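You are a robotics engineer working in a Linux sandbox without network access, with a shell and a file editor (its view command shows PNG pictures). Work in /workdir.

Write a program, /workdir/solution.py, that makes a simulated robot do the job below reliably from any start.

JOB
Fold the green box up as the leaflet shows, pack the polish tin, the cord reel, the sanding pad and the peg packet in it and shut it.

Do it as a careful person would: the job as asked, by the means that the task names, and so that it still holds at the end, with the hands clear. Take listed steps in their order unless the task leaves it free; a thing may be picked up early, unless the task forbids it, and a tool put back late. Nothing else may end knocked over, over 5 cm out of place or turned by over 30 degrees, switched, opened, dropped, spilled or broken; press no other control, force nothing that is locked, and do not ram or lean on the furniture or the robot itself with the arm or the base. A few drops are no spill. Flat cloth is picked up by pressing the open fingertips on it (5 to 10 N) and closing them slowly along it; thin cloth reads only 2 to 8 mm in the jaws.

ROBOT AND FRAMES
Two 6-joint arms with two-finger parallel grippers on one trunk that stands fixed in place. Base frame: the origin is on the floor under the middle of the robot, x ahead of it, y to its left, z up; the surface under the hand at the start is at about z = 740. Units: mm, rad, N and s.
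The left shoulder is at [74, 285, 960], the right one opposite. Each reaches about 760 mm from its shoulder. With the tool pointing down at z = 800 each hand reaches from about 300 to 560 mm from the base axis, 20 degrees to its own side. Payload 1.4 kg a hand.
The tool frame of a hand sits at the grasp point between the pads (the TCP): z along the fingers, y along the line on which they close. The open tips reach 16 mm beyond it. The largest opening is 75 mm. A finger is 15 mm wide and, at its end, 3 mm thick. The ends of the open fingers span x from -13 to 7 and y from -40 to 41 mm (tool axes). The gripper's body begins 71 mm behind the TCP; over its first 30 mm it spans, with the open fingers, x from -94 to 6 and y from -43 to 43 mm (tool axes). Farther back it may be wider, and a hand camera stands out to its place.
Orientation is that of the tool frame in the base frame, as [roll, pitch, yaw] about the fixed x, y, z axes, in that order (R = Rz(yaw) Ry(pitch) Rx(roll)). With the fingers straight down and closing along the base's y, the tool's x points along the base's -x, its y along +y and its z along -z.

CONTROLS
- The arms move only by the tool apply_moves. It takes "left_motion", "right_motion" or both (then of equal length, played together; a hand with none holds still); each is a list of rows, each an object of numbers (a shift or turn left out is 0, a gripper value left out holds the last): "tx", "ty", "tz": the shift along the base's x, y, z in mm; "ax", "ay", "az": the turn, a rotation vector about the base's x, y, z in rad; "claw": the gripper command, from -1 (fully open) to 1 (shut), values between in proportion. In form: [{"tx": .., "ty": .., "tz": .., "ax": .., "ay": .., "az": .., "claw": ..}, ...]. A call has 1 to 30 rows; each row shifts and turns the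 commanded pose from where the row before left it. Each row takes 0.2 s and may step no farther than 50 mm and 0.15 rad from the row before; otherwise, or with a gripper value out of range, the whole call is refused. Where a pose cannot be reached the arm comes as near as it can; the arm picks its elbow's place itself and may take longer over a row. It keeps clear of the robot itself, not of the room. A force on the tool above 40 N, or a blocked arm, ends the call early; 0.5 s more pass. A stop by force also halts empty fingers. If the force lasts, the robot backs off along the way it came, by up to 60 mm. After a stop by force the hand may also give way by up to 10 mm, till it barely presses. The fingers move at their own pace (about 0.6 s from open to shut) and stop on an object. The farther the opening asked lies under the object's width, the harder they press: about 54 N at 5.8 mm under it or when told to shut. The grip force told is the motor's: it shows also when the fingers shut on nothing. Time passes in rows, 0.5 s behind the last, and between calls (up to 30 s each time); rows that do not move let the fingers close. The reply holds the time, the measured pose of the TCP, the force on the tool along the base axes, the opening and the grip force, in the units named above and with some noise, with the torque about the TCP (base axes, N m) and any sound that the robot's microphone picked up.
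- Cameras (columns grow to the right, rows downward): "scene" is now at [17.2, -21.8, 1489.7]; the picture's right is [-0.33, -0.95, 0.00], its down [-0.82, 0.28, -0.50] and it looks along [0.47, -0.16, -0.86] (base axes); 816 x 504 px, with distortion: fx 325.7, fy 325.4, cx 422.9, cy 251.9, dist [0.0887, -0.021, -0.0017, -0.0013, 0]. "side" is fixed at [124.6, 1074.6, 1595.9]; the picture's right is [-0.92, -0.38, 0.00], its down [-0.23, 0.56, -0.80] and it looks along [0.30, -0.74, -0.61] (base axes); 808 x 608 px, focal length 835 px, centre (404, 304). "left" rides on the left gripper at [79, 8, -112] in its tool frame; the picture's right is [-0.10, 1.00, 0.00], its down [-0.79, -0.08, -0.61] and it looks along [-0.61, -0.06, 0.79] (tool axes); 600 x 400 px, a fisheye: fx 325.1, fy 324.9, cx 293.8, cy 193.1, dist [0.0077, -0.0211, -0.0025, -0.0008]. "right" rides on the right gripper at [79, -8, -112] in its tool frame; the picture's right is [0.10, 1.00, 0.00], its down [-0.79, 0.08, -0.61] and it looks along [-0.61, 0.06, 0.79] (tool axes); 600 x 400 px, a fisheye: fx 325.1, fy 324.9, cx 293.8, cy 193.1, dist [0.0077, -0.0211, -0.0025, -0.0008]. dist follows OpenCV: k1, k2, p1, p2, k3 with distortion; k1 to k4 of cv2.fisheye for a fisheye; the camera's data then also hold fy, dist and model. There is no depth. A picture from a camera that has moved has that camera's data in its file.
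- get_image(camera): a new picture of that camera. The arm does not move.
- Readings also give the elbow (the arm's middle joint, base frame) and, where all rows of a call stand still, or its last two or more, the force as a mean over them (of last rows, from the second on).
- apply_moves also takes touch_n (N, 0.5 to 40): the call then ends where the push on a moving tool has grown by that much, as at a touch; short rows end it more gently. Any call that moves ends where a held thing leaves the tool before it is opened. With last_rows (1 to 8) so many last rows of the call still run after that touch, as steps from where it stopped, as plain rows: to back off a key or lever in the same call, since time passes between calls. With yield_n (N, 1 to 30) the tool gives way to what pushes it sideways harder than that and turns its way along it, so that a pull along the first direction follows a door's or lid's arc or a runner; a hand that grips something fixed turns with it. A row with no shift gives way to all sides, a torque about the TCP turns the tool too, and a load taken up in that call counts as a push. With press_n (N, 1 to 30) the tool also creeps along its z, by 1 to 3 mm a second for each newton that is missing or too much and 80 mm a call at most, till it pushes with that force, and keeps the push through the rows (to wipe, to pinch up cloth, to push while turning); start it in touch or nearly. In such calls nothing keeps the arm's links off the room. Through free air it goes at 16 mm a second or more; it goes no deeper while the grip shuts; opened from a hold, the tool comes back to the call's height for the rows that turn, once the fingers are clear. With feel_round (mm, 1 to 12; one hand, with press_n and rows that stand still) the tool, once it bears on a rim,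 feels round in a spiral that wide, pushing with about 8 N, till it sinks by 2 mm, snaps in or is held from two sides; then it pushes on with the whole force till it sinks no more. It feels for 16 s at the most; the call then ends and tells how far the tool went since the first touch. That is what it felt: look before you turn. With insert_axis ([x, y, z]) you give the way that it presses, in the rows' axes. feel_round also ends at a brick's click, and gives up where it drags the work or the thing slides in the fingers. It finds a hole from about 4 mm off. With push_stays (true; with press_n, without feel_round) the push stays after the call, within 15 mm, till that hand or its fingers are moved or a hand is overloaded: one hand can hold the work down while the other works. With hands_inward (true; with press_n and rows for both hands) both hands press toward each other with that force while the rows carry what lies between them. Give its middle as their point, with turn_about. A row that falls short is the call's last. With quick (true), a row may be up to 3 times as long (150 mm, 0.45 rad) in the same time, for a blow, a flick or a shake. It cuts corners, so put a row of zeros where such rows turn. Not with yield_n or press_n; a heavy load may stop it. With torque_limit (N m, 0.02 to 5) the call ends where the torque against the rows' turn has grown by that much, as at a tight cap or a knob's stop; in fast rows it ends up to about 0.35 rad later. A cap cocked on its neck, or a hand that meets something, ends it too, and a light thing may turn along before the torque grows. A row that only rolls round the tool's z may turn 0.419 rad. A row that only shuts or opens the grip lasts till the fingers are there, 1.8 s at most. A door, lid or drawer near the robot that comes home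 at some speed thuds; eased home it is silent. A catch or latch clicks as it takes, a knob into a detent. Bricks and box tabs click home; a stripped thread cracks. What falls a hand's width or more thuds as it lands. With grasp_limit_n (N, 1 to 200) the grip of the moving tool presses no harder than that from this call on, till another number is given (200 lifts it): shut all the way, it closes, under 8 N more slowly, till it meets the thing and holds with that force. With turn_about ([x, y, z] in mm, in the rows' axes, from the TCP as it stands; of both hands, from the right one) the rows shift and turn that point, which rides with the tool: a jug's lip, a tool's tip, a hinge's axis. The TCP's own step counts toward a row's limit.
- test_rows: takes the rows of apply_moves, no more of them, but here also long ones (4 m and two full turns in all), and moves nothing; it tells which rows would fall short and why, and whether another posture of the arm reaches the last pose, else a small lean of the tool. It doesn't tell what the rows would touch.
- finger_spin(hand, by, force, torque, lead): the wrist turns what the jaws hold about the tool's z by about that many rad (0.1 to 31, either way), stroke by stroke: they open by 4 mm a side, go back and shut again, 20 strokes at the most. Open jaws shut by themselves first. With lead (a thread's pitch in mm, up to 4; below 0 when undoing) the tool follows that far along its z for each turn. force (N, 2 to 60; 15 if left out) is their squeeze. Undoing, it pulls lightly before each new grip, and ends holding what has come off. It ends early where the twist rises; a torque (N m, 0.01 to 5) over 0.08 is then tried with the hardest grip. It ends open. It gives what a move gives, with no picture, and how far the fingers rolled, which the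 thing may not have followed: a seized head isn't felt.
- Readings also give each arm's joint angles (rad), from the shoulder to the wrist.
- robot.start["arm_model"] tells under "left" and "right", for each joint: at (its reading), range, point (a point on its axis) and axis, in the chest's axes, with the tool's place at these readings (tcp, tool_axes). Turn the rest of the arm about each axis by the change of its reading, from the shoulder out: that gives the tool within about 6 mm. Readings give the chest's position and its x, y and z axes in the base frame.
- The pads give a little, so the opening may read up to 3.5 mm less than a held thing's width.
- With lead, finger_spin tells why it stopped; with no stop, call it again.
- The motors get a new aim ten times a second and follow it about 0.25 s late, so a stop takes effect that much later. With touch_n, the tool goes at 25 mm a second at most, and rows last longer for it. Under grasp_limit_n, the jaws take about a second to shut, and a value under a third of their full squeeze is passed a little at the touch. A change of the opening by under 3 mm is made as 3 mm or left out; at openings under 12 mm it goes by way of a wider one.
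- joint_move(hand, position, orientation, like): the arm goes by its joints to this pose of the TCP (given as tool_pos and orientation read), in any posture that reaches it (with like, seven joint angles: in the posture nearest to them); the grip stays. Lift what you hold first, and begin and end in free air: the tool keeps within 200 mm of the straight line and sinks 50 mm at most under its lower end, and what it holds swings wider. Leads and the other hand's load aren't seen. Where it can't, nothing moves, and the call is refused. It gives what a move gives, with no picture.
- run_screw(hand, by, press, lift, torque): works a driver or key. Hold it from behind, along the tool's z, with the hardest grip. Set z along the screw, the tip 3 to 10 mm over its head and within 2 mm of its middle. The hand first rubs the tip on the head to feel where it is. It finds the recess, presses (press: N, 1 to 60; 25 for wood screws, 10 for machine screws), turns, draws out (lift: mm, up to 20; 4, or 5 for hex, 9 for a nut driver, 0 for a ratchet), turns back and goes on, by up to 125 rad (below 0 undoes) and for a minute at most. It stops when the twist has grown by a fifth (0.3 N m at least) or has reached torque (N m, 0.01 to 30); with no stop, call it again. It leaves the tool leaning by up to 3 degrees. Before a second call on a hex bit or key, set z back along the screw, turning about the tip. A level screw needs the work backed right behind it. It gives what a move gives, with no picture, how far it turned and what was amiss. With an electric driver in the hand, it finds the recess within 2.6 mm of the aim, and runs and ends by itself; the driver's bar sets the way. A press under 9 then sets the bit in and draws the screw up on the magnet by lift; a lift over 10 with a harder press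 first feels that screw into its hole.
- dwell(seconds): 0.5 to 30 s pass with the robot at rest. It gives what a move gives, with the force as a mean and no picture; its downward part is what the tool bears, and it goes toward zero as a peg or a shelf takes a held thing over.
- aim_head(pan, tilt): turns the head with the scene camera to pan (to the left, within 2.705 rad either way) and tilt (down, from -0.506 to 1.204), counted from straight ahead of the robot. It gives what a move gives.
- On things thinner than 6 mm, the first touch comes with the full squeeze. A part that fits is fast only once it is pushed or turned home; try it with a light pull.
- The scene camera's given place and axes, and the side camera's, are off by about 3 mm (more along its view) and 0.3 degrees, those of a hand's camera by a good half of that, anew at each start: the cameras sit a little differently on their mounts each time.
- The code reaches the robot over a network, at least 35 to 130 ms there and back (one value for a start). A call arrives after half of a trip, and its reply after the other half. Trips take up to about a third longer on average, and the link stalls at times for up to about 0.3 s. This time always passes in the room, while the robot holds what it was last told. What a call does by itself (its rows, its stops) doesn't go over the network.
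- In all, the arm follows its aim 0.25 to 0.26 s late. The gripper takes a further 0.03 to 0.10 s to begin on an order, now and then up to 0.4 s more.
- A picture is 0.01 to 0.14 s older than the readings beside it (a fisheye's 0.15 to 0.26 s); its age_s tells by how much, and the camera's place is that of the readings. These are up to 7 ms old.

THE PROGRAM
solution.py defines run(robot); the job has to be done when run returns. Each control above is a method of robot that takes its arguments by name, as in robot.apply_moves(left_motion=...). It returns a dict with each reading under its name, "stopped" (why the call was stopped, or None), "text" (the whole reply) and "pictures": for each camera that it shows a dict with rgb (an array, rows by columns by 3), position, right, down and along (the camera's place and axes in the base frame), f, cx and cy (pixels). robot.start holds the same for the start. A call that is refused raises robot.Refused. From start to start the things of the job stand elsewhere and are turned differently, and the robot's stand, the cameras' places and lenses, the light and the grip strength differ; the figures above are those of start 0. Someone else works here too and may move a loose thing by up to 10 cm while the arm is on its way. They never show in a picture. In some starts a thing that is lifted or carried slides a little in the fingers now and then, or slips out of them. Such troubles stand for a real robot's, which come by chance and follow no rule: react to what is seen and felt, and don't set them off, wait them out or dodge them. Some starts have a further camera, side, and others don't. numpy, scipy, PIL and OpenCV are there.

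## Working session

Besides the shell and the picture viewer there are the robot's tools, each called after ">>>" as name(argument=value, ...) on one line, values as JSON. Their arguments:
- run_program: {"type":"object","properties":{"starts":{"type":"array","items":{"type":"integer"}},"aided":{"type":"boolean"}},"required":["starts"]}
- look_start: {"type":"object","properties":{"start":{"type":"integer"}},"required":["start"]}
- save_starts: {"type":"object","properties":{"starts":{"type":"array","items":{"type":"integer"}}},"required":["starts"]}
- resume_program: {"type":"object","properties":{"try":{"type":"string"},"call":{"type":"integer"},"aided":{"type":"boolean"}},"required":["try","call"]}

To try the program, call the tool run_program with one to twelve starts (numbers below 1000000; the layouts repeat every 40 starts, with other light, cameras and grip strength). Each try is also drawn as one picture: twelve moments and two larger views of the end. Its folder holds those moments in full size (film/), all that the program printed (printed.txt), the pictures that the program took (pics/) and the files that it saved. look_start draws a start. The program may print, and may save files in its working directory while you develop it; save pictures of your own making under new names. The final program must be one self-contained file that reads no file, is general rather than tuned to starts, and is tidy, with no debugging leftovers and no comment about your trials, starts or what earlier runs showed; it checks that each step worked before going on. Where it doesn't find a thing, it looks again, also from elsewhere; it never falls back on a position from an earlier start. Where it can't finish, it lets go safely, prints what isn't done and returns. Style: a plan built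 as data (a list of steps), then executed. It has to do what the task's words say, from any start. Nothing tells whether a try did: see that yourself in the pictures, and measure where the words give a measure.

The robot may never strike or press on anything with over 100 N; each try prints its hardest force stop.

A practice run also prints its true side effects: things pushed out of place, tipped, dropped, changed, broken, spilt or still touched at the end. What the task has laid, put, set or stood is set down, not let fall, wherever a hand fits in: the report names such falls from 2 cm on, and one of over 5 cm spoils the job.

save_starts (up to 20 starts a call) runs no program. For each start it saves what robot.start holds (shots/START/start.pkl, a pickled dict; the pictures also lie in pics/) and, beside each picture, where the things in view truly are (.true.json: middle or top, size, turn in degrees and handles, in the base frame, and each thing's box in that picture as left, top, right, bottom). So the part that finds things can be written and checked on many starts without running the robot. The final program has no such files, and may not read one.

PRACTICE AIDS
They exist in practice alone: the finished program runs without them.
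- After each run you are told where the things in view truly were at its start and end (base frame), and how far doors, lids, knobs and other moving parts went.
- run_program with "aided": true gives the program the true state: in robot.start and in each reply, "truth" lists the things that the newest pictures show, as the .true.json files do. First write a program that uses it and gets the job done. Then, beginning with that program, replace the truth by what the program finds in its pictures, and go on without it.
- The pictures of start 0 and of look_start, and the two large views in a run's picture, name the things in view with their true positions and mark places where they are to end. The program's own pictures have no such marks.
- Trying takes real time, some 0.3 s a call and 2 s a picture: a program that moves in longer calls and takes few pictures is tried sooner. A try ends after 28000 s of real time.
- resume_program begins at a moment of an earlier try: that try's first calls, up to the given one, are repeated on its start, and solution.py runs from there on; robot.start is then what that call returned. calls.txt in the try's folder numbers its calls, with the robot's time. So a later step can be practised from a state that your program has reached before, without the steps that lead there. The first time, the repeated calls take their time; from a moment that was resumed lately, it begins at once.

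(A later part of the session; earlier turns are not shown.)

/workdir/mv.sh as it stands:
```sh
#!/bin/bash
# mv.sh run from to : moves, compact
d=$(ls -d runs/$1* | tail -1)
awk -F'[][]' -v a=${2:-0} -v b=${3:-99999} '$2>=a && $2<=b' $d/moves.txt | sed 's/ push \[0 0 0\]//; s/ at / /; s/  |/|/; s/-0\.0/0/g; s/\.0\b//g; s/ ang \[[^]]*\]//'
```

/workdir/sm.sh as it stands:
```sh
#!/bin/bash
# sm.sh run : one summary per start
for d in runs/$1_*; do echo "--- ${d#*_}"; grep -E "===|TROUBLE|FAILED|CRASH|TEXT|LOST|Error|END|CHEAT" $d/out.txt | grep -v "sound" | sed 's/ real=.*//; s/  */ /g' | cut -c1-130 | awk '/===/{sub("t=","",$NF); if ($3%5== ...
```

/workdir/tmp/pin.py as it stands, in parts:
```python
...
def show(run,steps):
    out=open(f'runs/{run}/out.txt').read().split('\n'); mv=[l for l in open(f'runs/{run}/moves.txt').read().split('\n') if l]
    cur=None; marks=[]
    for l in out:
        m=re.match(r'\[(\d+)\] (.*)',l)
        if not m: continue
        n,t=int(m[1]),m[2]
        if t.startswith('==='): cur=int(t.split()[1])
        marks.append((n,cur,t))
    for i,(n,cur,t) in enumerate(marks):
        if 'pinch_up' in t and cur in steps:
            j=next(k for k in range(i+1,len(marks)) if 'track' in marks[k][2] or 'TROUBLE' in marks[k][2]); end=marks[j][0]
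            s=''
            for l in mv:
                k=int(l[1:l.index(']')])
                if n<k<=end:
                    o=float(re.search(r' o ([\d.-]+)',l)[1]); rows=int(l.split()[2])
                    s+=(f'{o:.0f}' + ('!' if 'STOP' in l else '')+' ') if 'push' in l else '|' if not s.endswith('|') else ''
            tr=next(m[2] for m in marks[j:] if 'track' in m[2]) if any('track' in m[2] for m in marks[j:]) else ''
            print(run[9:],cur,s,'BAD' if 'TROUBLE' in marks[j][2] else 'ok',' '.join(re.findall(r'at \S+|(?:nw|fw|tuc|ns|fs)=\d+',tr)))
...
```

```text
truly, at the end (base frame, mm): green box middle [381.0, 13.0, 741.0], turned 2.0 degrees; polish tin middle [336.0, 45.0, 753.0], turned 97.0 degrees; green box inside top [381.0, 14.0, 743.0], turned 2.0 degrees; cord reel middle [422.0, -19.0, 754.0], turned -41.0 degrees; sanding pad middle [412.0, 51.0, 753.0], turned -176.0 degrees; peg packet middle [351.0, -26.0, 753.0], turned -177.0 degrees; green box left back ear middle [318.0, 94.0, 766.0], turned to 89.4 degrees (shut 90.0, open 0.0); green box back wall middle [378.0, 100.0, 766.0], turned to 87.4 degrees (shut 90.0, open 0.0); green work shorts middle [452.0, -714.0, 768.0], its own corners (two of the hem, then the upper outer ends) [[509.0, -660.0, 741.0], [490.0, -809.0, 741.0], [444.0, -749.0, 764.0], [387.0, -576.0, 742.0]], the middle of its top edge [455.0, -635.0, 766.0], 22% lying open; green box left front ear middle [328.0, -73.0, 766.0], turned to 89.6 degrees (shut 90.0, open 0.0); green box wall top middle [385.0, -71.0, 789.0], turned to 92.6 degrees (shut 90.0, open 0.0); green box right back ear middle [437.0, 99.0, 765.0], turned to 89.4 degrees (shut 90.0, open 0.0); green box front wall middle [385.0,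 -74.0, 766.0], turned to 89.4 degrees (shut 90.0, open 0.0); green box inner wall middle [385.0, -67.0, 766.0], turned to 86.6 degrees (shut 90.0, open 0.0); green box lid flap middle [385.0, -62.0, 771.0], turned to 87.2 degrees (shut 90.0, open 0.0); green box right front ear middle [442.0, -68.0, 765.0], turned to 89.6 degrees (shut 90.0, open 0.0)
truly, parts that move: green box left front ear turns from 90 (shut) to 0 (open) degrees: -0 at the start, -72.7 to 148 on the way, 89.6 at the end; green box front wall turns from 90 (shut) to 0 (open) degrees: -0 at the start, -0.2 to 90.5 on the way, 89.4 at the end; green box wall top turns from 90 (shut) to 0 (open) degrees: -0 at the start, -0 to 104.5 on the way, 92.6 at the end; green box inner wall turns from 90 (shut) to 0 (open) degrees: 0 at the start, -1.4 to 111.5 on the way, 86.6 at the end; green box left side turns from 90 (shut) to 0 (open) degrees: 0 at the start, 0 to 159.2 on the way, 89.8 at the end; green box right front ear turns from 90 (shut) to 0 (open) degrees: -0 at the start, -76.3 to 156 on the way, 89.6 at the end; green box right side turns from 90 (shut) to 0 (open) degrees: 0 at the start, 0 to 160.3 on the way, 90.5 at the end; green box left back ear turns from 90 (shut) to 0 (open) degrees: 0 at the start, -72.7 to 161 on the way, 89.4 at the end

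start 156: the program ran to its end; ended at 1410 s after 817 calls; force stops 3, the hardest at 40 N; side effects: none; picture: runs/101_start156/film.png
truly, at the start (base frame, mm): green box middle [410.0, 110.0, 741.0], turned -28.0 degrees; polish tin middle [219.0, -70.0, 750.0], turned -134.0 degrees; green box inside top [411.0, 111.0, 743.0], turned -28.0 degrees; cord reel middle [252.0, -342.0, 751.0], turned 157.0 degrees; sanding pad middle [450.0, -139.0, 750.0], turned 105.0 degrees; peg packet middle [383.0, -360.0, 750.0], turned 81.0 degrees; green box left front ear middle [260.0, 62.0, 741.0], turned to -0.0 degrees (shut 90.0, open 0.0); green box inner wall middle [333.0, -36.0, 741.0], turned to 0.0 degrees (shut 90.0, open 0.0); green box wall top middle [346.0, -12.0, 741.0], turned to -0.0 degrees (shut 90.0, open 0.0); green box front wall middle [359.0, 12.0, 741.0], turned to -0.0 degrees (shut 90.0, open 0.0); green box left side middle [312.0, 161.0, 741.0], turned to 0.0 degrees (shut 90.0, open 0.0); green box right front ear middle [456.0, -41.0, 741.0], turned to -0.0 degrees (shut 90.0, open 0.0); green box right side middle [508.0, 58.0, 741.0], turned to 0.0 degrees (shut 90.0, open 0.0); green box left back ear middle [364.0, 259.0, 741.0], turned to 0.0 degrees (shut 90.0, open 0.0); green box back wall middle [462.0, 208.0, 741.0], turned to -0.0 degrees (shut 90.0, open 0.0); green box right back ear middle [559.0, 156.0, 741.0], turned to 0.0 degrees (shut 90.0, open 0.0)
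truly, at the end (base frame, mm): green box middle [383.0, 18.0, 741.0], turned 1.0 degrees; polish tin middle [337.0, 52.0, 753.0], turned -131.0 degrees; green box inside top [383.0, 20.0, 743.0], turned 1.0 degrees; sanding pad middle [413.0, 56.0, 753.0], turned 178.0 degrees; green box left back ear middle [322.0, 100.0, 766.0], turned to 89.4 degrees (shut 90.0, open 0.0); green work shorts middle [402.0, -714.0, 768.0], its own corners (two of the hem, then the upper outer ends) [[459.0, -660.0, 741.0], [440.0, -809.0, 741.0], [394.0, -749.0, 764.0], [337.0, -576.0, 742.0]], the middle of its top edge [405.0, -635.0, 766.0], 22% lying open; green box back wall middle [381.0, 106.0, 766.0], turned to 87.4 degrees (shut 90.0, open 0.0); green box left front ear middle [327.0, -66.0, 766.0], turned to 89.6 degrees (shut 90.0, open 0.0); green box right back ear middle [441.0, 103.0, 766.0], turned to 89.5 degrees (shut 90.0, open 0.0); green box wall top middle [385.0, -65.0, 789.0], turned to 93.8 degrees (shut 90.0, open 0.0); green box front wall middle [385.0, -69.0, 766.0], turned to 89.4 degrees (shut 90.0, open 0.0); green box inner wall middle [384.0, -62.0, 765.0], turned to 85.4 degrees (shut 90.0, open 0.0); green box lid flap middle [384.0, -57.0, 769.0], turned to 86.6 degrees (shut 90.0, open 0.0); green box right front ear middle [442.0, -64.0, 766.0], turned to 89.6 degrees (shut 90.0, open 0.0); green box left lid wing middle [304.0, 21.0, 770.0], turned to 98.4 degrees (shut 90.0, open 0.0); green box lid middle [383.0, 25.0, 789.0], turned to 93.0 degrees (shut 90.0, open 0.0)
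truly, parts that move: green box left front ear turns from 90 (shut) to 0 (open) degrees: -0 at the start, -75.1 to 151 on the way, 89.6 at the end; green box inner wall turns from 90 (shut) to 0 (open) degrees: 0 at the start, -0.8 to 104.3 on the way, 85.4 at the end; green box wall top turns from 90 (shut) to 0 (open) degrees: -0 at the start, -0.1 to 103.9 on the way, 93.8 at the end; green box front wall turns from 90 (shut) to 0 (open) degrees: -0 at the start, -0.2 to 90.6 on the way, 89.4 at the end; green box left side turns from 90 (shut) to 0 (open) degrees: 0 at the start, 0 to 159.8 on the way, 89.7 at the end; green box right front ear turns from 90 (shut) to 0 (open) degrees: -0 at the start, -73.7 to 156.1 on the way, 89.6 at the end; green box right side turns from 90 (shut) to 0 (open) degrees: 0 at the start, 0 to 159.5 on the way, 89.7 at the end; green box left back ear turns from 90 (shut) to 0 (open) degrees: 0 at the start, -75.1 to 158 on the way, 89.4 at the end

start 158: the program ran to its end; ended at 1418 s after 800 calls; force stops 2, the hardest at 40 N; side effects: none; picture: runs/101_start158/film.png
truly, at the start (base frame, mm): green box middle [524.0, 33.0, 741.0], turned 2.0 degrees; polish tin middle [320.0, -62.0, 750.0], turned -23.0 degrees; green box inside top [524.0, 34.0, 743.0], turned 2.0 degrees; cord reel middle [386.0, -144.0, 751.0], turned -108.0 degrees; sanding pad middle [431.0, -362.0, 750.0], turned -95.0 degrees; peg packet middle [417.0, -248.0, 750.0], turned -155.0 degrees; green box left side middle [414.0, 29.0, 741.0], turned to 0.0 degrees (shut 90.0, open 0.0); green box left back ear middle [411.0, 140.0, 741.0], turned to 0.0 degrees (shut 90.0, open 0.0); green box left front ear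 middle [417.0, -83.0, 741.0], turned to -0.0 degrees (shut 90.0, open 0.0); green box inner wall middle [529.0, -132.0, 741.0], turned to 0.0 degrees (shut 90.0, open 0.0); green box left lid wing middle [417.0, 249.0, 741.0], turned to 0.0 degrees (shut 90.0, open 0.0); green box wall top middle [528.0, -106.0, 741.0], turned to -0.0 degrees (shut 90.0, open 0.0); green box back wall middle [521.0, 143.0, 741.0], turned to -0.0 degrees (shut 90.0, open 0.0); green box front wall middle [527.0, -78.0, 741.0], turned to -0.0 degrees (shut 90.0, open 0.0); green box lid middle [518.0, 249.0, 741.0], turned to 0.0 degrees (shut 90.0, open 0.0); green box right front ear middle [638.0, -77.0, 741.0], turned to -0.0 degrees (shut 90.0, open 0.0)
truly, at the end (base frame, mm): green box middle [391.0, 17.0, 741.0], turned 5.0 degrees; polish tin middle [348.0, 47.0, 753.0], turned -18.0 degrees; green box inside top [391.0, 19.0, 743.0], turned 5.0 degrees; cord reel middle [431.0, -14.0, 754.0], turned -103.0 degrees; peg packet middle [360.0, -23.0, 753.0], turned -173.0 degrees; green box left back ear middle [325.0, 95.0, 765.0], turned to 89.5 degrees (shut 90.0, open 0.0); green box back wall middle [383.0, 104.0, 766.0], turned to 87.5 degrees (shut 90.0, open 0.0); green box left front ear middle [343.0, -71.0, 765.0], turned to 89.6 degrees (shut 90.0, open 0.0); green box right back ear middle [443.0, 106.0, 766.0], turned to 89.4 degrees (shut 90.0, open 0.0); green box wall top middle [399.0, -66.0, 789.0], turned to 92.2 degrees (shut 90.0, open 0.0); green box front wall middle [400.0, -69.0, 766.0], turned to 89.4 degrees (shut 90.0, open 0.0); green work shorts middle [502.0, -714.0, 768.0], its own corners (two of the hem, then the upper outer ends) [[559.0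, -660.0, 741.0], [540.0, -809.0, 741.0], [494.0, -749.0, 764.0], [437.0, -576.0, 742.0]], the middle of its top edge [505.0, -635.0, 766.0], 22% lying open; green box inner wall middle [399.0, -62.0, 766.0], turned to 86.9 degrees (shut 90.0, open 0.0); green box lid flap middle [398.0, -58.0, 763.0], turned to 84.9 degrees (shut 90.0, open 0.0); green box right front ear middle [456.0, -60.0, 766.0], turned to 89.6 degrees (shut 90.0, open 0.0); green box lid middle [391.0, 24.0, 786.0], turned to 94.8 degrees (shut 90.0, open 0.0)
truly, parts that move: green box left side turns from 90 (shut) to 0 (open) degrees: 0 at the start, 0 to 159.4 on the way, 90.9 at the end; green box left back ear turns from 90 (shut) to 0 (open) degrees: 0 at the start, -73.6 to 159.3 on the way, 89.5 at the end; green box left front ear turns from 90 (shut) to 0 (open) degrees: -0 at the start, -73.7 to 150.1 on the way, 89.6 at the end; green box inner wall turns from 90 (shut) to 0 (open) degrees: 0 at the start, -0.8 to 113.2 on the way, 86.9 at the end; green box left lid wing turns from 90 (shut) to 0 (open) degrees: 0 at the start, 0 to 167.9 on the way, 95.6 at the end; green box wall top turns from 90 (shut) to 0 (open) degrees: -0 at the start, -0 to 107.2 on the way, 92.2 at the end; green box back wall turns from 90 (shut) to 0 (open) degrees: -0 at the start, -0.5 to 90.7 on the way, 87.5 at the end; green box front wall turns from 90 (shut) to 0 (open) degrees: -0 at the start, -0.2 to 90.5 on the way, 89.4 at the end
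923 s:   the flap has not come up
962 s:   the flap has not come up
1228 s:   the sanding pad is not where it was

start 159: the program ran to its end; ended at 1456 s after 791 calls; force stops 1, the hardest at 40 N; side effects: none; picture: runs/101_start159/film.png
truly, at the start (base frame, mm): green box middle [402.0, 172.0, 741.0], turned -5.0 degrees; polish tin middle [504.0, -36.0, 750.0], turned -6.0 degrees; green box inside top [402.0, 174.0, 743.0], turned -5.0 degrees; cord reel middle [474.0, -122.0, 751.0], turned 26.0 degrees; sanding pad middle [296.0, -217.0, 750.0], turned -156.0 degrees; peg packet middle [387.0, -98.0, 750.0], turned 157.0 degrees; green box left side middle [291.0, 182.0, 741.0], turned to 0.0 degrees (shut 90.0, open 0.0); green box back wall middle [411.0, 283.0, 741.0], turned to -0.0 degrees (shut 90.0, open 0.0); green box left back ear middle [301.0, 292.0, 741.0], turned to 0.0 degrees (shut 90.0, open 0.0); green box front wall middle [392.0, 62.0, 741.0], turned to -0.0 degrees (shut 90.0, open 0.0); green box right side middle [512.0, 162.0, 741.0], turned to 0.0 degrees (shut 90.0, open 0.0); green box wall top middle [389.0, 35.0, 741.0], turned to -0.0 degrees (shut 90.0, open 0.0); green box left front ear middle [282.0, 70.0, 741.0], turned to -0.0 degrees (shut 90.0, open 0.0); green box right back ear middle [521.0, 272.0, 741.0], turned to 0.0 degrees (shut 90.0, open 0.0); green box inner wall middle [387.0, 8.0, 741.0], turned to 0.0 degrees (shut 90.0, open 0.0); green box right front ear middle [502.0, 50.0, 741.0], turned to -0.0 degrees (shut 90.0, open 0.0)
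truly, at the end (base frame, mm): green box middle [381.0, 9.0, 741.0], turned 3.0 degrees; polish tin middle [339.0, 38.0, 753.0], turned -4.0 degrees; green box inside top [381.0, 11.0, 743.0], turned 3.0 degrees; cord reel middle [423.0, -25.0, 754.0], turned 30.0 degrees; sanding pad middle [411.0, 46.0, 753.0], turned -179.0 degrees; peg packet middle [352.0, -33.0, 753.0], turned -178.0 degrees; green work shorts middle [402.0, -614.0, 768.0], its own corners (two of the hem, then the upper outer ends) [[459.0, -560.0, 741.0], [440.0, -709.0, 741.0], [394.0, -649.0, 764.0], [337.0, -476.0, 742.0]], the middle of its top edge [405.0, -535.0, 766.0], 22% lying open; green box left back ear middle [318.0, 90.0, 765.0], turned to 89.4 degrees (shut 90.0, open 0.0); green box back wall middle [377.0, 97.0, 766.0], turned to 87.4 degrees (shut 90.0, open 0.0); green box left front ear middle [329.0, -77.0, 765.0], turned to 89.6 degrees (shut 90.0, open 0.0); green box wall top middle [386.0, -74.0, 789.0], turned to 92.1 degrees (shut 90.0, open 0.0); green box right back ear middle [436.0, 96.0, 765.0], turned to 89.5 degrees (shut 90.0, open 0.0); green box front wall middle [386.0, -77.0, 766.0], turned to 89.4 degrees (shut 90.0, open 0.0); green box inner wall middle [385.0, -70.0, 766.0], turned to 87.0 degrees (shut 90.0, open 0.0); green box lid flap middle [385.0, -66.0, 771.0], turned to 87.3 degrees (shut 90.0, open 0.0); green box right front ear middle [442.0, -71.0, 765.0], turned to 89.6 degrees (shut 90.0, open 0.0)
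truly, parts that move: green box left side turns from 90 (shut) to 0 (open) degrees: 0 at the start, 0 to 153.8 on the way, 90.5 at the end; green box back wall turns from 90 (shut) to 0 (open) degrees: -0 at the start, -0.2 to 90.7 on the way, 87.4 at the end; green box left back ear turns from 90 (shut) to 0 (open) degrees: 0 at the start, -53.6 to 161.8 on the way, 89.4 at the end; green box front wall turns from 90 (shut) to 0 (open) degrees: -0 at the start, -0.2 to 90.5 on the way, 89.4 at the end; green box right side turns from 90 (shut) to 0 (open) degrees: 0 at the start, 0 to 160.1 on the way, 91.3 at the end; green box wall top turns from 90 (shut) to 0 (open) degrees: -0 at the start, -0 to 103.7 on the way, 92.1 at the end; green box left front ear turns from 90 (shut) to 0 (open) degrees: -0 at the start, -53.6 to 148.7 on the way, 89.6 at the end; green box right back ear turns from 90 (shut) to 0 (open) degrees: 0 at the start, -75.7 to 163 on the way, 89.5 at the end

start 185: the program ran to its end; ended at 1384 s after 772 calls; force stops 0; side effects: none; picture: runs/101_start185/film.png
truly, at the start (base frame, mm): green box middle [522.0, 272.0, 741.0], turned -172.0 degrees; polish tin middle [540.0, -179.0, 750.0], turned 77.0 degrees; green box inside top [523.0, 271.0, 743.0], turned -172.0 degrees; cord reel middle [428.0, -191.0, 751.0], turned 71.0 degrees; sanding pad middle [414.0, -86.0, 750.0], turned -136.0 degrees; peg packet middle [494.0, -270.0, 750.0], turned 31.0 degrees; green box right back ear middle [429.0, 147.0, 741.0], turned to 0.0 degrees (shut 90.0, open 0.0); green box right lid wing middle [455.0, 41.0, 741.0], turned to 0.0 degrees (shut 90.0, open 0.0); green box right side middle [413.0,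 256.0, 741.0], turned to 0.0 degrees (shut 90.0, open 0.0); green box back wall middle [539.0, 163.0, 741.0], turned to -0.0 degrees (shut 90.0, open 0.0); green box lid middle [554.0, 59.0, 741.0], turned to 0.0 degrees (shut 90.0, open 0.0); green box right front ear middle [397.0, 368.0, 741.0], turned to -0.0 degrees (shut 90.0, open 0.0); green box lid flap middle [569.0, -41.0, 741.0], turned to 0.0 degrees (shut 90.0, open 0.0); green work shorts middle [552.0, -664.0, 768.0], its own corners (two of the hem, then the upper outer ends) [[609.0, -610.0, 741.0], [590.0, -759.0, 741.0], [544.0, -699.0, 764.0], [487.0, -526.0, 742.0]], the middle of its top edge [555.0, -585.0, 766.0], 22% lying open
truly, at the end (base frame, mm): green box middle [390.0, 16.0, 741.0], turned 2.0 degrees; polish tin middle [351.0, 48.0, 753.0], turned 79.0 degrees; green box inside top [390.0, 18.0, 743.0], turned 2.0 degrees; cord reel middle [433.0, -17.0, 754.0], turned 72.0 degrees; sanding pad middle [422.0, 52.0, 753.0], turned -178.0 degrees; peg packet middle [363.0, -23.0, 753.0], turned 0.0 degrees; green box left back ear middle [328.0, 98.0, 766.0], turned to 89.4 degrees (shut 90.0, open 0.0); green box back wall middle [388.0, 103.0, 766.0], turned to 87.4 degrees (shut 90.0, open 0.0); green box left front ear middle [335.0, -69.0, 766.0], turned to 89.6 degrees (shut 90.0, open 0.0); green box wall top middle [392.0, -68.0, 789.0], turned to 92.3 degrees (shut 90.0, open 0.0); green box right back ear middle [447.0, 101.0, 765.0], turned to 89.4 degrees (shut 90.0, open 0.0); green box front wall middle [392.0, -71.0, 766.0], turned to 89.4 degrees (shut 90.0, open 0.0); green box inner wall middle [392.0, -64.0, 766.0], turned to 86.8 degrees (shut 90.0, open 0.0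); green work shorts middle [552.0, -664.0, 768.0], its own corners (two of the hem, then the upper outer ends) [[609.0, -610.0, 741.0], [590.0, -759.0, 741.0], [544.0, -699.0, 764.0], [487.0, -526.0, 742.0]], the middle of its top edge [555.0, -585.0, 766.0], 22% lying open; green box lid flap middle [392.0, -59.0, 769.0], turned to 86.7 degrees (shut 90.0, open 0.0); green box left lid wing middle [310.0, 18.0, 771.0], turned to 97.8 degrees (shut 90.0, open 0.0)
truly, parts that move: green box right back ear turns from 90 (shut) to 0 (open) degrees: 0 at the start, -77.6 to 162 on the way, 89.4 at the end; green box right lid wing turns from 90 (shut) to 0 (open) degrees: 0 at the start, 0 to 157.9 on the way, 91.2 at the end; green box right side turns from 90 (shut) to 0 (open) degrees: 0 at the start, 0 to 160.6 on the way, 89.9 at the end; green box back wall turns from 90 (shut) to 0 (open) degrees: -0 at the start, -1.2 to 90.6 on the way, 87.4 at the end; green box lid turns from 90 (shut) to 0 (open) degrees: 0 at the start, -1.3 to 92.9 on the way, 92.9 at the end; green box right front ear turns from 90 (shut) to 0 (open) degrees: -0 at the start, -77.7 to 150.8 on the way, 89.6 at the end; green box lid flap turns from 90 (shut) to 0 (open) degrees: 0 at the start, 0 to 113 on the way, 86.7 at the end; green box inner wall turns from 90 (shut) to 0 (open) degrees: 0 at the start, -1.1 to 112 on the way, 86.8 at the end

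start 187: the program ran to its end; ended at 1475 s after 824 calls; force stops 2, the hardest at 40 N; side effects: none; picture: runs/101_start187/film.png
truly, at the start (base frame, mm): green box middle [488.0, 97.0, 741.0], turned -153.0 degrees; polish tin middle [382.0, -263.0, 750.0], turned 70.0 degrees; green box inside top [489.0, 96.0, 743.0], turned -153.0 degrees; cord reel middle [390.0, -346.0, 751.0], turned 134.0 degrees; sanding pad middle [380.0, -162.0, 750.0], turned 108.0 degrees; peg packet middle [583.0, -299.0, 750.0], turned -57.0 degrees; green box right side middle [390.0, 47.0, 741.0], turned to 0.0 degrees (shut 90.0, open 0.0); green box right front ear middle [339.0, 147.0, 741.0], turned to -0.0 degrees (shut 90.0, open 0.0); green box right back ear middle [440.0, -51.0, 741.0], turned to 0.0 degrees (shut 90.0, open 0.0); green box front wall middle [438.0, 196.0, 741.0], turned to -0.0 degrees (shut 90.0, open 0.0); green box right lid wing middle [498.0, -144.0, 741.0], turned to 0.0 degrees (shut 90.0, open 0.0); green box wall top middle [425.0, 221.0, 741.0], turned to -0.0 degrees (shut 90.0, open 0.0); green box inner wall middle [413.0, 245.0, 741.0], turned to 0.0 degrees (shut 90.0, open 0.0); green box back wall middle [538.0, -1.0, 741.0], turned to -0.0 degrees (shut 90.0, open 0.0); green box left side middle [587.0, 148.0, 741.0], turned to 0.0 degrees (shut 90.0, open 0.0); green box lid middle [586.0, -95.0, 741.0], turned to 0.0 degrees (shut 90.0, open 0.0)
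truly, at the end (base frame, mm): green box middle [394.0, 6.0, 741.0], turned 0.0 degrees; polish tin middle [349.0, 42.0, 753.0], turned 71.0 degrees; green box inside top [394.0, 8.0, 743.0], turned 0.0 degrees; cord reel middle [433.0, -26.0, 754.0], turned 134.0 degrees; sanding pad middle [425.0, 44.0, 753.0], turned 180.0 degrees; peg packet middle [363.0, -29.0, 753.0], turned 1.0 degrees; green box left back ear middle [334.0, 89.0, 766.0], turned to 89.4 degrees (shut 90.0, open 0.0); green box back wall middle [394.0, 94.0, 766.0], turned to 87.4 degrees (shut 90.0, open 0.0); green box left front ear middle [337.0, -77.0, 766.0], turned to 89.6 degrees (shut 90.0, open 0.0); green box wall top middle [394.0, -77.0, 789.0], turned to 92.5 degrees (shut 90.0, open 0.0); green box front wall middle [394.0, -81.0, 766.0], turned to 89.4 degrees (shut 90.0, open 0.0); green box inner wall middle [394.0, -74.0, 766.0], turned to 86.6 degrees (shut 90.0, open 0.0); green box lid flap middle [394.0, -69.0, 771.0], turned to 87.2 degrees (shut 90.0, open 0.0); green box right front ear middle [451.0, -77.0, 766.0], turned to 89.6 degrees (shut 90.0, open 0.0); green box left lid wing middle [313.0, 10.0, 771.0], turned to 95.0 degrees (shut 90.0, open 0.0); green work shorts middle [552.0, -714.0, 768.0], its own corners (two of the hem, then the upper outer ends) [[609.0, -660.0, 741.0], [590.0, -809.0, 741.0], [544.0, -749.0, 764.0], [487.0, -576.0, 742.0]], the middle of its top edge [555.0, -635.0, 766.0], 22% lying open
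truly, parts that move: green box right side turns from 90 (shut) to 0 (open) degrees: 0 at the start, 0 to 160.8 on the way, 89.9 at the end; green box right front ear turns from 90 (shut) to 0 (open) degrees: -0 at the start, -78.4 to 150.2 on the way, 89.6 at the end; green box right back ear turns from 90 (shut) to 0 (open) degrees: 0 at the start, -78.3 to 165.9 on the way, 89.4 at the end; green box front wall turns from 90 (shut) to 0 (open) degrees: -0 at the start, -0.2 to 90.5 on the way, 89.4 at the end; green box right lid wing turns from 90 (shut) to 0 (open) degrees: 0 at the start, 0 to 162.6 on the way, 93.7 at the end; green box wall top turns from 90 (shut) to 0 (open) degrees: -0 at the start, -0 to 103.8 on the way, 92.5 at the end; green box inner wall turns from 90 (shut) to 0 (open) degrees: 0 at the start, -0.7 to 111.8 on the way, 86.6 at the end; green box back wall turns from 90 (shut) to 0 (open) degrees: -0 at the start, -0.4 to 90.7 on the way, 87.4 at the end

start 175: the program ran to its end; ended at 316 s after 196 calls; force stops 0; side effects: none; picture: runs/101_start175/film.png
truly, at the start (base frame, mm): green box middle [478.0, 325.0, 741.0], turned 21.0 degrees; polish tin middle [581.0, -258.0, 750.0], turned -8.0 degrees; green box inside top [478.0, 327.0, 743.0], turned 21.0 degrees; cord reel middle [482.0, -3.0, 751.0], turned -95.0 degrees; sanding pad middle [378.0, -162.0, 750.0], turned -135.0 degrees; peg packet middle [535.0, -99.0, 750.0], turned 93.0 degrees; green box left front ear middle [415.0, 181.0, 741.0], turned to -0.0 degrees (shut 90.0, open 0.0); green box left side middle [375.0, 286.0, 741.0], turned to 0.0 degrees (shut 90.0, open 0.0); green box front wall middle [518.0, 222.0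, 741.0], turned to -0.0 degrees (shut 90.0, open 0.0); green box wall top middle [527.0, 196.0, 741.0], turned to -0.0 degrees (shut 90.0, open 0.0); green box inner wall middle [537.0, 171.0, 741.0], turned to 0.0 degrees (shut 90.0, open 0.0); green box left back ear middle [336.0, 389.0, 741.0], turned to 0.0 degrees (shut 90.0, open 0.0); green work shorts middle [552.0, -564.0, 768.0], its own corners (two of the hem, then the upper outer ends) [[609.0, -509.0, 741.0], [590.0, -659.0, 741.0], [544.0, -598.0, 764.0], [487.0, -426.0, 742.0]], the middle of its top edge [556.0, -485.0, 766.0], 22% lying open; green box back wall middle [439.0, 429.0, 741.0], turned to -0.0 degrees (shut 90.0, open 0.0); green box right front ear middle [622.0, 260.0, 741.0], turned to -0.0 degrees (shut 90.0, open 0.0); green box left lid wing middle [306.0, 494.0, 741.0], turned to 0.0 degrees (shut 90.0, open 0.0)
truly, at the end (base frame, mm): green box middle [478.0, 325.0, 741.0], turned 21.0 degrees; polish tin middle [323.0, -266.0, 750.0], turned -46.0 degrees; green box inside top [478.0, 327.0, 743.0], turned 21.0 degrees; cord reel middle [406.0, -381.0, 751.0], turned -95.0 degrees; sanding pad middle [427.0, -286.0, 750.0], turned -169.0 degrees; peg packet middle [534.0, -336.0, 750.0], turned 180.0 degrees; green box left back ear middle [336.0, 389.0, 741.0], turned to 0.0 degrees (shut 90.0, open 0.0); green box left lid wing middle [306.0, 494.0, 741.0], turned to 0.0 degrees (shut 90.0, open 0.0); green box back wall middle [439.0, 429.0, 741.0], turned to -0.0 degrees (shut 90.0, open 0.0); green box lid middle [401.0, 527.0, 741.0], turned to 0.0 degrees (shut 90.0, open 0.0); green box left side middle [375.0, 286.0, 741.0], turned to 0.0 degrees (shut 90.0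, open 0.0); green box lid flap middle [365.0, 622.0, 741.0], turned to 0.0 degrees (shut 90.0, open 0.0); green box right lid wing middle [494.0, 566.0, 741.0], turned to 0.0 degrees (shut 90.0, open 0.0); green box right back ear middle [542.0, 468.0, 741.0], turned to 0.0 degrees (shut 90.0, open 0.0); green box left front ear middle [415.0, 181.0, 741.0], turned to -0.0 degrees (shut 90.0, open 0.0); green work shorts middle [552.0, -564.0, 768.0], its own corners (two of the hem, then the upper outer ends) [[609.0, -509.0, 741.0], [590.0, -659.0, 741.0], [544.0, -598.0, 764.0], [487.0, -426.0, 742.0]], the middle of its top edge [556.0, -485.0, 766.0], 22% lying open
truly, parts that move: green box left front ear turns from 90 (shut) to 0 (open) degrees: -0 at the start, -0 to -0 on the way, -0 at the end; green box left side turns from 90 (shut) to 0 (open) degrees: 0 at the start, 0 to 0 on the way, 0 at the end; green box front wall turns from 90 (shut) to 0 (open) degrees: -0 at the start, -0 to -0 on the way, -0 at the end; green box wall top turns from 90 (shut) to 0 (open) degrees: -0 at the start, -0 to -0 on the way, -0 at the end; green box inner wall turns from 90 (shut) to 0 (open) degrees: 0 at the start, 0 to 0 on the way, 0 at the end; green box left back ear turns from 90 (shut) to 0 (open) degrees: 0 at the start, 0 to 0 on the way, 0 at the end; green box back wall turns from 90 (shut) to 0 (open) degrees: -0 at the start, -0 to -0 on the way, -0 at the end; green box right front ear turns from 90 (shut) to 0 (open) degrees: -0 at the start, -0 to -0 on the way, -0 at the end
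44 s:   too few views of the blank
75 s:   too few views of the blank
278 s:   the polish tin is out of reach
285 s:   the polish tin is out of reach
291 s:   the polish tin is out of reach
297 s:   the polish tin is out of reach
303 s:   the polish tin is out of reach
309 s:   the polish tin is out of reach
315 s:   the polish tin is out of reach
```

```bash
cd /workdir; ./sm.sh 101 | grep -v "left the tool\|click, click" | cut -c1-150; python3 tmp/pin.py "(3,6,15)" $(ls runs | grep '^101_') | cut -c1-200
```

```text
--- start151
0@0 5@223 10@575 
  s25 [803] END t=1438 
--- start152
0@0 
  s3 [172] TROUBLE the flap has not come up 
  s3 [226] TROUBLE the flap has not come up 
  s3 [261] TROUBLE the flap has not come up 
  s3 [313] TROUBLE the flap has not come up 
  s3 [366] TROUBLE the flap has not come up 
  s3 [390] TEXT stopped in row 2 (left hand): the force on the tool passed its limit at 40 N (the readings are from after the stop) 
  s3 [407] TEXT stopped in row 3 (left hand): the force on the tool passed its limit at 40 N (the readings are from after the stop) 
  s3 [426] TROUBLE the flap has not come up 
  s3 [478] TEXT left hand out of reach: row 10 (row 10: the arm would meet the robot's body; short by 8.0 mm and 0.035 rad) 
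  s3 [482] TROUBLE the flap has not come up 
  s3 [482] FAILED raise one side the flap has not come up 
--- start153
0@0 5@201 10@549 
  s25 [777] END t=1395 
--- start154
0@0 5@231 10@485 
  s25 [749] END t=1332 
--- start156
0@0 5@208 10@534 
  s15 [549] TEXT stopped in row 3 (left hand): the force on the tool passed its limit at 40 N (the readings are from after the stop) 
  s15 [555] TEXT stopped in row 2 (left hand): the force on the tool passed its limit at 40 N (the readings are from after the stop) 
  s15 [561] TEXT stopped in row 2 (left hand): the force on the tool passed its limit at 40 N (the readings are from after the stop) 20@1192 25@1395 
  s25 [817] END t=1410 
--- start158
0@0 5@209 10@511 
  s15 [492] TEXT stopped in row 2 (left hand): the force on the tool passed its limit at 40 N (the readings are from after the stop) 
  s15 [533] TROUBLE the flap has not come up 
  s15 [545] TEXT stopped in row 3 (left hand): the force on the tool passed its limit at 40 N (the readings are from after the stop) 
  s15 [560] TROUBLE the flap has not come up 20@1191 
  s21 [712] TROUBLE the sanding pad is not where it was 25@1403 
  s25 [800] END t=1418 
--- start159
0@0 5@259 10@552 
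  s15 [511] TEXT stopped in row 3 (left hand): the force on the tool passed its limit at 40 N (the readings are from after the stop) 20@1214 25@1442 
  s25 [791] END t=1456 
--- start165
0@0 5@272 10@612 
  s25 [820] END t=1472 
--- start175
0@0 
  s1 [36] TROUBLE too few views of the blank 
  s1 [64] TROUBLE too few views of the blank 
  s2 [168] TROUBLE the polish tin is out of reach 
  s2 [174] TROUBLE the polish tin is out of reach 
  s2 [179] TROUBLE the polish tin is out of reach 
  s2 [183] TROUBLE the polish tin is out of reach 
  s2 [187] TROUBLE the polish tin is out of reach 
  s2 [191] TROUBLE the polish tin is out of reach 
  s2 [196] TROUBLE the polish tin is out of reach 
  s2 [196] FAILED clear the way the polish tin is out of reach 
--- start185
0@0 5@264 10@570 
  s25 [772] END t=1384 
--- start187
0@0 5@224 10@635 
  s15 [560] TEXT stopped in row 3 (left hand): the force on the tool passed its limit at 40 N (the readings are from after the stop) 
  s15 [578] TEXT stopped in row 2 (left hand): the force on the tool passed its limit at 40 N (the readings are from after the stop) 20@1265 25@1460 
  s25 [824] END t=1475 
--- start188
0@0 
  s2 [68] TROUBLE the fingers do not get down beside the polish tin 5@296 10@681 
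  s25 [863] END t=1600 
151 3 75 75 75 75  ok at 396,140,7 fs=8
151 6 74 73 75 75  ok at 406,8,-1 ns=7
151 15 72 72 71 72  ok at 401,10,1
152 3 75 74 74 75  ok at 469,269,-4
152 3 75 75 75 75  ok at 453,273,-4
152 3 75 74 75 75  ok at 437,277,-5
152 3 75 74 75 75  ok at 423,280,-5
152 3 75 75 75 75  ok at 408,284,-6
152 3 75 75 75 75  ok at 390,287,-7
152 3 75 74 75 75  ok at 373,286,-8
153 3 75 74 75 75  ok at 509,71,27 ns=0
153 6 74 73 74 75  ok at 396,14,1
153 15 72 72 72 72  ok at 448,12,1
154 3 75 74 75 75  ok at 382,186,-8
154 6 75 74 75 75  ok at 385,12,1 fs=9
154 15 72 72 71 72  ok at 388,10,1
156 3 75 74 74 75  ok at 408,111,-28
156 6 75 75 75 75  ok at 387,14,1
156 15 74 74 67! 69  ok at 383,13,0
158 3 75 75 75 75  ok at 411,75,2 ns=14
158 6 75 75 75 75  ok at 398,15,2 fs=14
158 15 72 71 66! 70  ok at 402,10,2
158 15 74 74 69! 72  ok at 394,14,4
158 15 74 74 71 72  ok at 391,14,4 nw=19
159 3 75 74 75 75  ok at 397,173,-5 ns=2
159 6 74 73 74 75  ok at 397,11,2
159 15 72 72 63! 72  ok at 401,9,0
165 3 75 75 75 75  ok at 304,270,-10
165 6 75 75 75 75  ok at 390,10,0 ns=3
165 15 72 72 72 72  ok at 398,11,1
185 3 75 74 75 75  ok at 520,273,-171 fs=6
185 6 75 74 74 75  ok at 455,7,-1 ns=15
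185 15 73 73 72 72  ok at 446,10,0 nw=18
187 3 75 74 75 75  ok at 491,100,-153 ns=8
187 6 74 73 74 74  ok at 393,7,0 fs=7
187 15 72 72 66! 72  ok at 445,5,0
188 3 75 74 75 75  ok at 498,172,3 ns=6
188 6 75 74 75 75  ok at 419,80,0 fs=4
188 15 72 72 72 72  ok at 492,12,1
```

```bash
cd /workdir; sed -i "s/if 'track' in marks\[k\]\[2\] or 'TROUBLE' in marks\[k\]\[2\]); end/if 'TROUBLE' in marks[k][2] or marks[k][2].startswith('===') or 'tow' in marks[k][2]); end/; s/else '|' if not s.endswith('|') else ''/else '| ' if not s.endswith('| ') else ''/" tmp/pin.py; python3 tmp/pin.py "(3,6,15)" $(ls runs | grep '^101_') | sed 's/ 7[2-5] 7[2-5] 7[2-5] 7[2-5]/ P/g; s/ 2 2 2 40 7.//' | cut -c1-220; grep -v spot runs/101_start152/out.txt | sed -n '1,32p' | cut -c1-190;  ./mv.sh 101_start152 128 160 | cut -c1-130
```

```text
151 3 P 75 75 64 64 63 63 62 62 61 P 75 75 75 60 58 52 44 29 13 3 2 3 2 40 75  ok at 381,12,-2
151 6 P 75 75 69 69 68 68 67 67 66 P 75 75 75 66 64 59 54 44 23 16 3 2 3 2 40 75  ok at 394,9,1
151 15 72 72 71 72 72 72 64 64 64 64 64 64 64 P 72 72 72 64 64 61 57 50 35 26 12 3 2 3 2 40 75  ok at 388,9,0
152 3 P 75 75 64 64 64 63 63 63 63 P 74 74 74 64 63 62 63 62 62 45 27 7 0 P 75  BAD at 459,271,-4
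152 3 P 75 75 64 63 63 63 63 63 63 P 75 75 75 67 67 67 67 67 67 67 67 67 P 75  BAD at 443,276,-5
152 3 P 75 75 65 64 64 62 59 40 20 0 P 75  BAD at 428,279,-5
152 3 P 75 75 64 64 63 64 64 63 62 P 75 75 75 64 58 57 54 38 16 0 P 75  BAD at 411,283,-6
152 3 P 75 75 65 64 64 64 63 63 41 21 0 P 75 75 75 62 56 52 36 14 0 P 75  BAD at 393,288,-6
152 3 P 75 75 65 61 59 32 9 0! P 75 75 75 64 57 55 34 14 0! P 75 75 74 62 57 52 39 0 75  BAD at 378,287,-8
152 3 P 75 75 63 59 58 52 26 0 P 75 75 74 66 63 62 61 61 58 57 40 9 0 P 75  BAD 
153 3 P 75 75 66 66 66 66 66 66 65 P 75 75 75 64 63 60 58 52 41 16 2  ok at 400,11,1
153 6 P 75 75 64 64 64 63 62 62 62 P 75 75 75 62 62 59 55 50 19 2  ok at 384,15,0
153 15 P 72 72 65 64 64 64 64 64 64 72 72 72 71 72 72 71 63 63 62 62 60 58 54 41 25 2  ok at 403,14,1
154 3 P 75 75 66 66 66 66 66 66 66 P 74 74 74 66 65 64 62 57 51 37 19 13 3 2 3 2 40 74  ok at 382,12,1
154 6 P 75 75 66 66 65 64 63 60 58 56 51 43 27 2 3 4 3 40 75  ok at 379,12,1
154 15 72 72 71 72 72 71 63 62 62 62 62 62 62 P 72 72 72 63 62 62 62 62 62 62 62 62 P 72 72 72 61 56 51 42 14 3 2 3 2 40 75  ok at 385,14,3
156 3 P 75 74 68 68 68 68 68 68 68 P 75 75 75 69 68 66 63 57 49 29 21 13 3  ok at 383,13,1
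156 6 P 75 75 62 62 62 61 61 61 61 P 75 75 75 61 60 59 56 52 48 38 21 2 2 2 2 41 75  ok at 382,13,1
156 15 74 74 67! 69 69 72 67! 70 70 70 67! 70 70 70 64 64 64 63 63 63 63 64 63 72 72 72 71 72 72 72 62 58 54 47 35 18 2  ok at 385,19,0
158 3 P 75 75 67 66 65 63 59 56 46 26 18 2  ok at 397,14,2
158 6 P 75 75 61 60 59 57 53 49 42 25 10 2  ok at 391,15,2
158 15 72 71 66! 70 70 70 64 64 64 64 64 64 64 P 72 72 72 64 64 64 64 64 64 64 64 64 72 72 72 71 72  BAD at 394,14,4
158 15 74 74 69! 72 72 72 65 65 65 65 65 65 65 72  BAD at 393,14,4
158 15 74 74 71 72 72 72 63 62 60 57 48 30 24 12 2  ok at 396,18,4
159 3 P 75 75 70 70 70 70 70 70 70 P 75 75 75 66 66 64 61 56 50 37 21 18 7 3  ok at 394,10,2
159 6 P 75 74 63 63 62 62 62 62 62 P 75 75 75 64 63 60 58 57 54 49 40 17 2  ok at 390,13,2
159 15 72 72 63! 72 72 72 63 63 63 63 63 64 63 72 72 71 P 63 63 60 58 53 40 24 16 3  ok at 388,11,1
165 3 P 75 75 64 63 63 63 62 62 61 P 75 75 75 64 63 60 56 47 39 20 2  ok at 377,13,0
165 6 P 75 75 67 67 67 67 66 66 65 P 75 75 75 65 65 62 58 50 36 16 2  ok at 390,12,0
165 15 P 72 72 63 63 63 63 63 63 63 P 72 72 72 63 63 62 62 62 61 60 59 58 71 71 70 P 61 56 50 41 24 2  ok at 395,15,2
185 3 P 75 75 63 63 63 62 62 62 61 P 75 75 75 65 62 57 51 40 24 12 3  ok at 386,7,0
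185 6 P 75 75 65 64 62 60 56 52 44 18 15 3  ok at 392,8,0
185 15 P 72 72 60 59 56 53 46 33 21 3  ok at 396,11,0
187 3 P 75 75 60 59 59 59 59 58 58 P 74 74 74 62 61 58 52 47 36 19 10 3 3 3 3 40 74  ok at 405,9,-29
187 6 P 74 74 62 62 62 62 61 61 60 P 75 75 74 62 61 58 53 46 36 18 10 3 2 3 2 40 75  ok at 387,7,0
187 15 72 72 66! 72 72 72 64 64 64 64 64 64 64 72 72 72 69! 72 72 72 66 66 67 67 66 67 67 67 67 72 72 72 71 72 72 72 61 57 51 46 33 16 3  ok at 399,6,0
188 3 P 75 75 67 67 66 67 66 66 66 P 75 75 75 65 64 60 56 45 30 19 9 2  ok at 449,14,1 ns=66
188 6 P 75 75 66 65 65 63 63 63 62 P 75 75 74 63 63 61 58 52 43 26 2  ok at 420,12,2
188 15 P 72 72 58 58 58 58 57 57 57 70 70 70 P 56 55 53 50 46 39 23 2 2 2 2 39 75  ok at 445,15,0
[0] === 0 find the blank t=0 real=0
[6]   edge (np.float64(204.0), np.float64(1.3877787807814457e-17)) at 475,267,-4 err -1.0,-4.3,0.6 
[6] === 1 calibrate roughly t=6 real=12
[8]   track  at 475,267,-4 err -1.0,-4.2,0.6  sh=0.89
[49]   track  at 475,267,-4 err 1.5,1.1,0.4  sh=0.99
[49]   cal 12 [-0.1 2.1 -0.1 7.0 7.2 -7.7 9.7 -4.6 1.9 -0.9 -2.8 -1.3 -2.1 0.4 -1.4] [-1.1 1.3 -0.6 4.4 0.7 -11.5 4.6 1.3 -2.4 -1.2 -1.8 0.2 -2.1 0.5 -0.8] [-4.7 1.0 5.6 0.4 -0.8 0.4]
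[49] === 2 clear the way t=54 real=111
[54]   carry peg packet 45
[65]   carry polish tin 45
[69]   TEXT stopped in row 4 (right hand): the held thing left the tool
[69]   TROUBLE stopped in row 4 (right hand): the held thing left the tool; the comma
[75]   track  at 475,267,-4 err 1.5,1.2,0.4  sh=0.99
[80]   carry polish tin 45
[92]   carry sanding pad 45
[103]   carry cord reel 45
[106]   TEXT stopped in row 4 (right hand): the held thing left the tool
[106]   TROUBLE stopped in row 4 (right hand): the held thing left the tool; the comma
[111]   track  at 475,267,-4 err 1.4,1.2,0.4  sh=0.99
[116]   carry cord reel 45
[123] === 3 raise one side t=189 real=323
[127]   track l at 475,267,-4 err 2.0,1.4,0.2  sh=0.89
[127]   pinch_up left near side 48 20
[133]   track l at 469,269,-4 err 1.2,2.4,0.3  sh=0.93
[145]   track l at 469,269,-4 err 1.2,2.1,0.2  sh=0.93
[151]   track l at 465,270,-4 err 1.6,2.7,0.2  sh=0.93
[166]   track l at 462,270,-4 err 1.6,2.9,0.1  sh=0.91
[172]   track l at 459,271,-4 err 1.6,2.5,-0.0  sh=0.94
[172]   TROUBLE the flap has not come up
[178]   track  at 459,271,-4 err 1.5,0.9,-0.0  sh=0.97
[182]   track l at 459,271,-4 err 1.7,1.4,-0.2  sh=0.90
[182]   pinch_up left near side 48 20
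[188]   track l at 453,273,-4 err 1.3,1.9,-0.2  sh=0.94
[128] L 2 [-66 40 75] miss [-1.4 1.5 -1.4] F [-1 0 1] lag 0 2 o 75 
[129] L 10 [-66 40 3] miss [8.8 -1.3 4] push [0 0 -19] F [2 -4 20] lag 3 63 o 74.4 
[130] L 20 [-66 40 3] miss [10.4 -2.5 -1.2] push [0 0 -6] F [3 -1 5] lag 3 15 o 74.4 
[131] L 12 [-66 40 100] miss [0.8 -1 2.8] F [1 0 -1] lag 0 3 o 74.7 
[134] L 1 [-66 40 75] miss [1.3 0 1.5] F [3 1 0] lag 0 2 o 74.7 
[135] L 10 [-66 40 3] miss [5 -4 3.9] push [0 0 -19] F [-3 -3 22] lag 3 63 o 74.7 
[136] L 5 [-66 40 3] miss [4 -2.7 3] push [3 0 -19] F [-4 0 20] lag 2 42 o 64.2 
[137] L 4 [-66 40 3] miss [7.3 -3.1 3.9] push [2 0 -19] F [-3 0 18] lag 4 43 o 63.6 
[138] L 4 [-66 40 3] miss [7.3 -5.3 0.9] push [2 0 -19] F [-1 0 22] lag 0 45 o 63.6 
[139] L 4 [-66 40 3] miss [7 -2.4 3.8] push [2 0 -19] F [-1 -1 18] lag 4 44 o 63.3 
[140] L 4 [-66 40 3] miss [7.3 -5 0.6] push [2 0 -19] F [-3 0 21] lag 0 45 o 63.3 
[141] L 4 [-66 40 3] miss [7.2 -3.6 3.9] push [2 0 -19] F [-1 -1 19] lag 4 44 o 63.3 
[142] L 4 [-66 40 3] miss [7.3 -5.3 0.8] push [2 0 -19] F [-2 0 22] lag 1 45 o 63.3 
[143] L 12 [-66 40 100] miss [-0.1 -1.2 1.3] F [0 0 0] lag 0 2 o 74.7 
[146] L 1 [-67 40 75] miss [-1.4 -2 -3.2] F [0 0 1] lag 0 4 o 74.7 
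[147] L 10 [-67 40 3] miss [7.4 0.1 5] push [0 0 -19] F [0 -2 23] lag 4 61 o 74.4 
[148] L 20 [-67 40 3] miss [6.6 -0.9 -0.4] push [0 0 -6] F [3 -1 7] lag 2 13 o 74.1 
[149] L 12 [-67 40 100] miss [1.1 -0.2 4.5] F [2 -1 -2] lag 0 4 o 74.4 
[152] L 1 [-67 40 75] miss [0 -0.3 2.2] F [0 0 1] lag 0 2 o 74.4 
[153] L 10 [-67 40 3] miss [7.3 -0.6 3.9] push [0 0 -19] F [1 -1 20] lag 3 60 o 74.4 
[154] L 5 [-67 40 3] miss [5.6 -0.7 3.1] push [3 0 -19] F [-4 -1 20] lag 1 39 o 63.6 
[155] L 4 [-67 40 3] miss [9.2 0.1 4.1] push [2 0 -19] F [-1 0 18] lag 4 41 o 62.7 
[156] L 4 [-67 40 3] miss [9.4 -2.2 1] push [2 0 -19] F [-3 -1 22] lag 0 42 o 62.4 
[157] L 4 [-67 40 3] miss [9.6 -0.1 3.8] push [2 0 -19] F [-1 0 18] lag 4 41 o 62.7 
[158] L 4 [-67 40 3] miss [9.6 -2.3 0.9] push [2 0 -19] F [-3 -2 24] lag 0 42 o 62.4 
[159] L 4 [-67 40 3] miss [9.8 -0.1 3.9] push [2 0 -19] F [-2 0 18] lag 4 40 o 62.4 
[160] L 4 [-67 40 3] miss [9.6 -2.8 0.2] push [2 0 -19] F [0 1 20] lag 0 43 o 45.3 
```

```bash
cd /workdir; sed -n '/=== 2/,$p' runs/101_start175/out.txt | cut -c1-150 | head -50; grep "^\[6\]" runs/101_start175/out.txt | cut -c1-120;  grep "^\[6\]" runs/100_start135/out.txt | cut -c1-120
```

```text
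[96] === 2 clear the way t=115 real=220
[101]   spot sanding pad right [376.0 -166.0 42.0] err [-2.0 -4.0 -3.0]
[101]   carry sanding pad 45
[113]   spot cord reel right [478.0 -4.0 0.0] err [-4.0 -1.0 0.0]
[113]   carry cord reel 45
[124]   spot peg packet right [532.0 -98.0 93.0] err [-3.0 1.0 0.0]
[124]   carry peg packet 45
[132]   draw_nearer polish tin
[138]   draw_nearer polish tin
[144]   draw_nearer polish tin
[150]   spot sanding pad scene [428.0 -288.0 0.0] err [1.0 -2.0 -11.0]
[150]   draw_nearer polish tin
[156]   draw_nearer polish tin
[162]   spot sanding pad scene [428.0 -288.0 3.0] err [1.0 -2.0 -8.0]
[162]   draw_nearer polish tin
[168]   spot sanding pad scene [428.0 -288.0 3.0] err [1.0 -2.0 -8.0]
[168]   draw_nearer polish tin
[168]   TROUBLE the polish tin is out of reach
[173]   track  at 478,325,21 err -0.5,1.6,0.0  sh=0.99
[174]   spot sanding pad scene [428.0 -288.0 3.0] err [1.0 -2.0 -8.0]
[174]   draw_nearer polish tin
[174]   TROUBLE the polish tin is out of reach
[178]   track  at 478,325,21 err -0.5,1.7,0.1  sh=0.99
[179]   draw_nearer polish tin
[179]   TROUBLE the polish tin is out of reach
[182]   track  at 478,325,21 err -0.5,1.7,0.0  sh=0.99
[183]   spot sanding pad scene [428.0 -288.0 3.0] err [1.0 -2.0 -8.0]
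[183]   draw_nearer polish tin
[183]   TROUBLE the polish tin is out of reach
[186]   track  at 478,325,21 err -0.5,1.6,0.0  sh=0.99
[187]   spot sanding pad scene [428.0 -288.0 0.0] err [1.0 -2.0 -11.0]
[187]   draw_nearer polish tin
[187]   TROUBLE the polish tin is out of reach
[190]   track  at 478,325,21 err -0.5,1.6,0.1  sh=0.99
[191]   spot sanding pad scene [428.0 -288.0 3.0] err [1.0 -2.0 -8.0]
[191]   draw_nearer polish tin
[191]   TROUBLE the polish tin is out of reach
[195]   track  at 478,325,21 err -0.4,1.6,0.0  sh=0.99
[196]   draw_nearer polish tin
[196]   TROUBLE the polish tin is out of reach
[196] FAILED clear the way the polish tin is out of reach
[6]   edge (np.float64(304.0), np.float64(1.3877787807814457e-17)) at 478,325,21 err 3.3,2.6,-0.1 
[6] === 1 calibrate roughly t=7 real=12
[6]   edge (np.float64(296.0), np.float64(1.3877787807814457e-17)) at 478,325,21 err 0.3,3.3,0.1 
[6] === 1 calibrate roughly t=7 real=11
```

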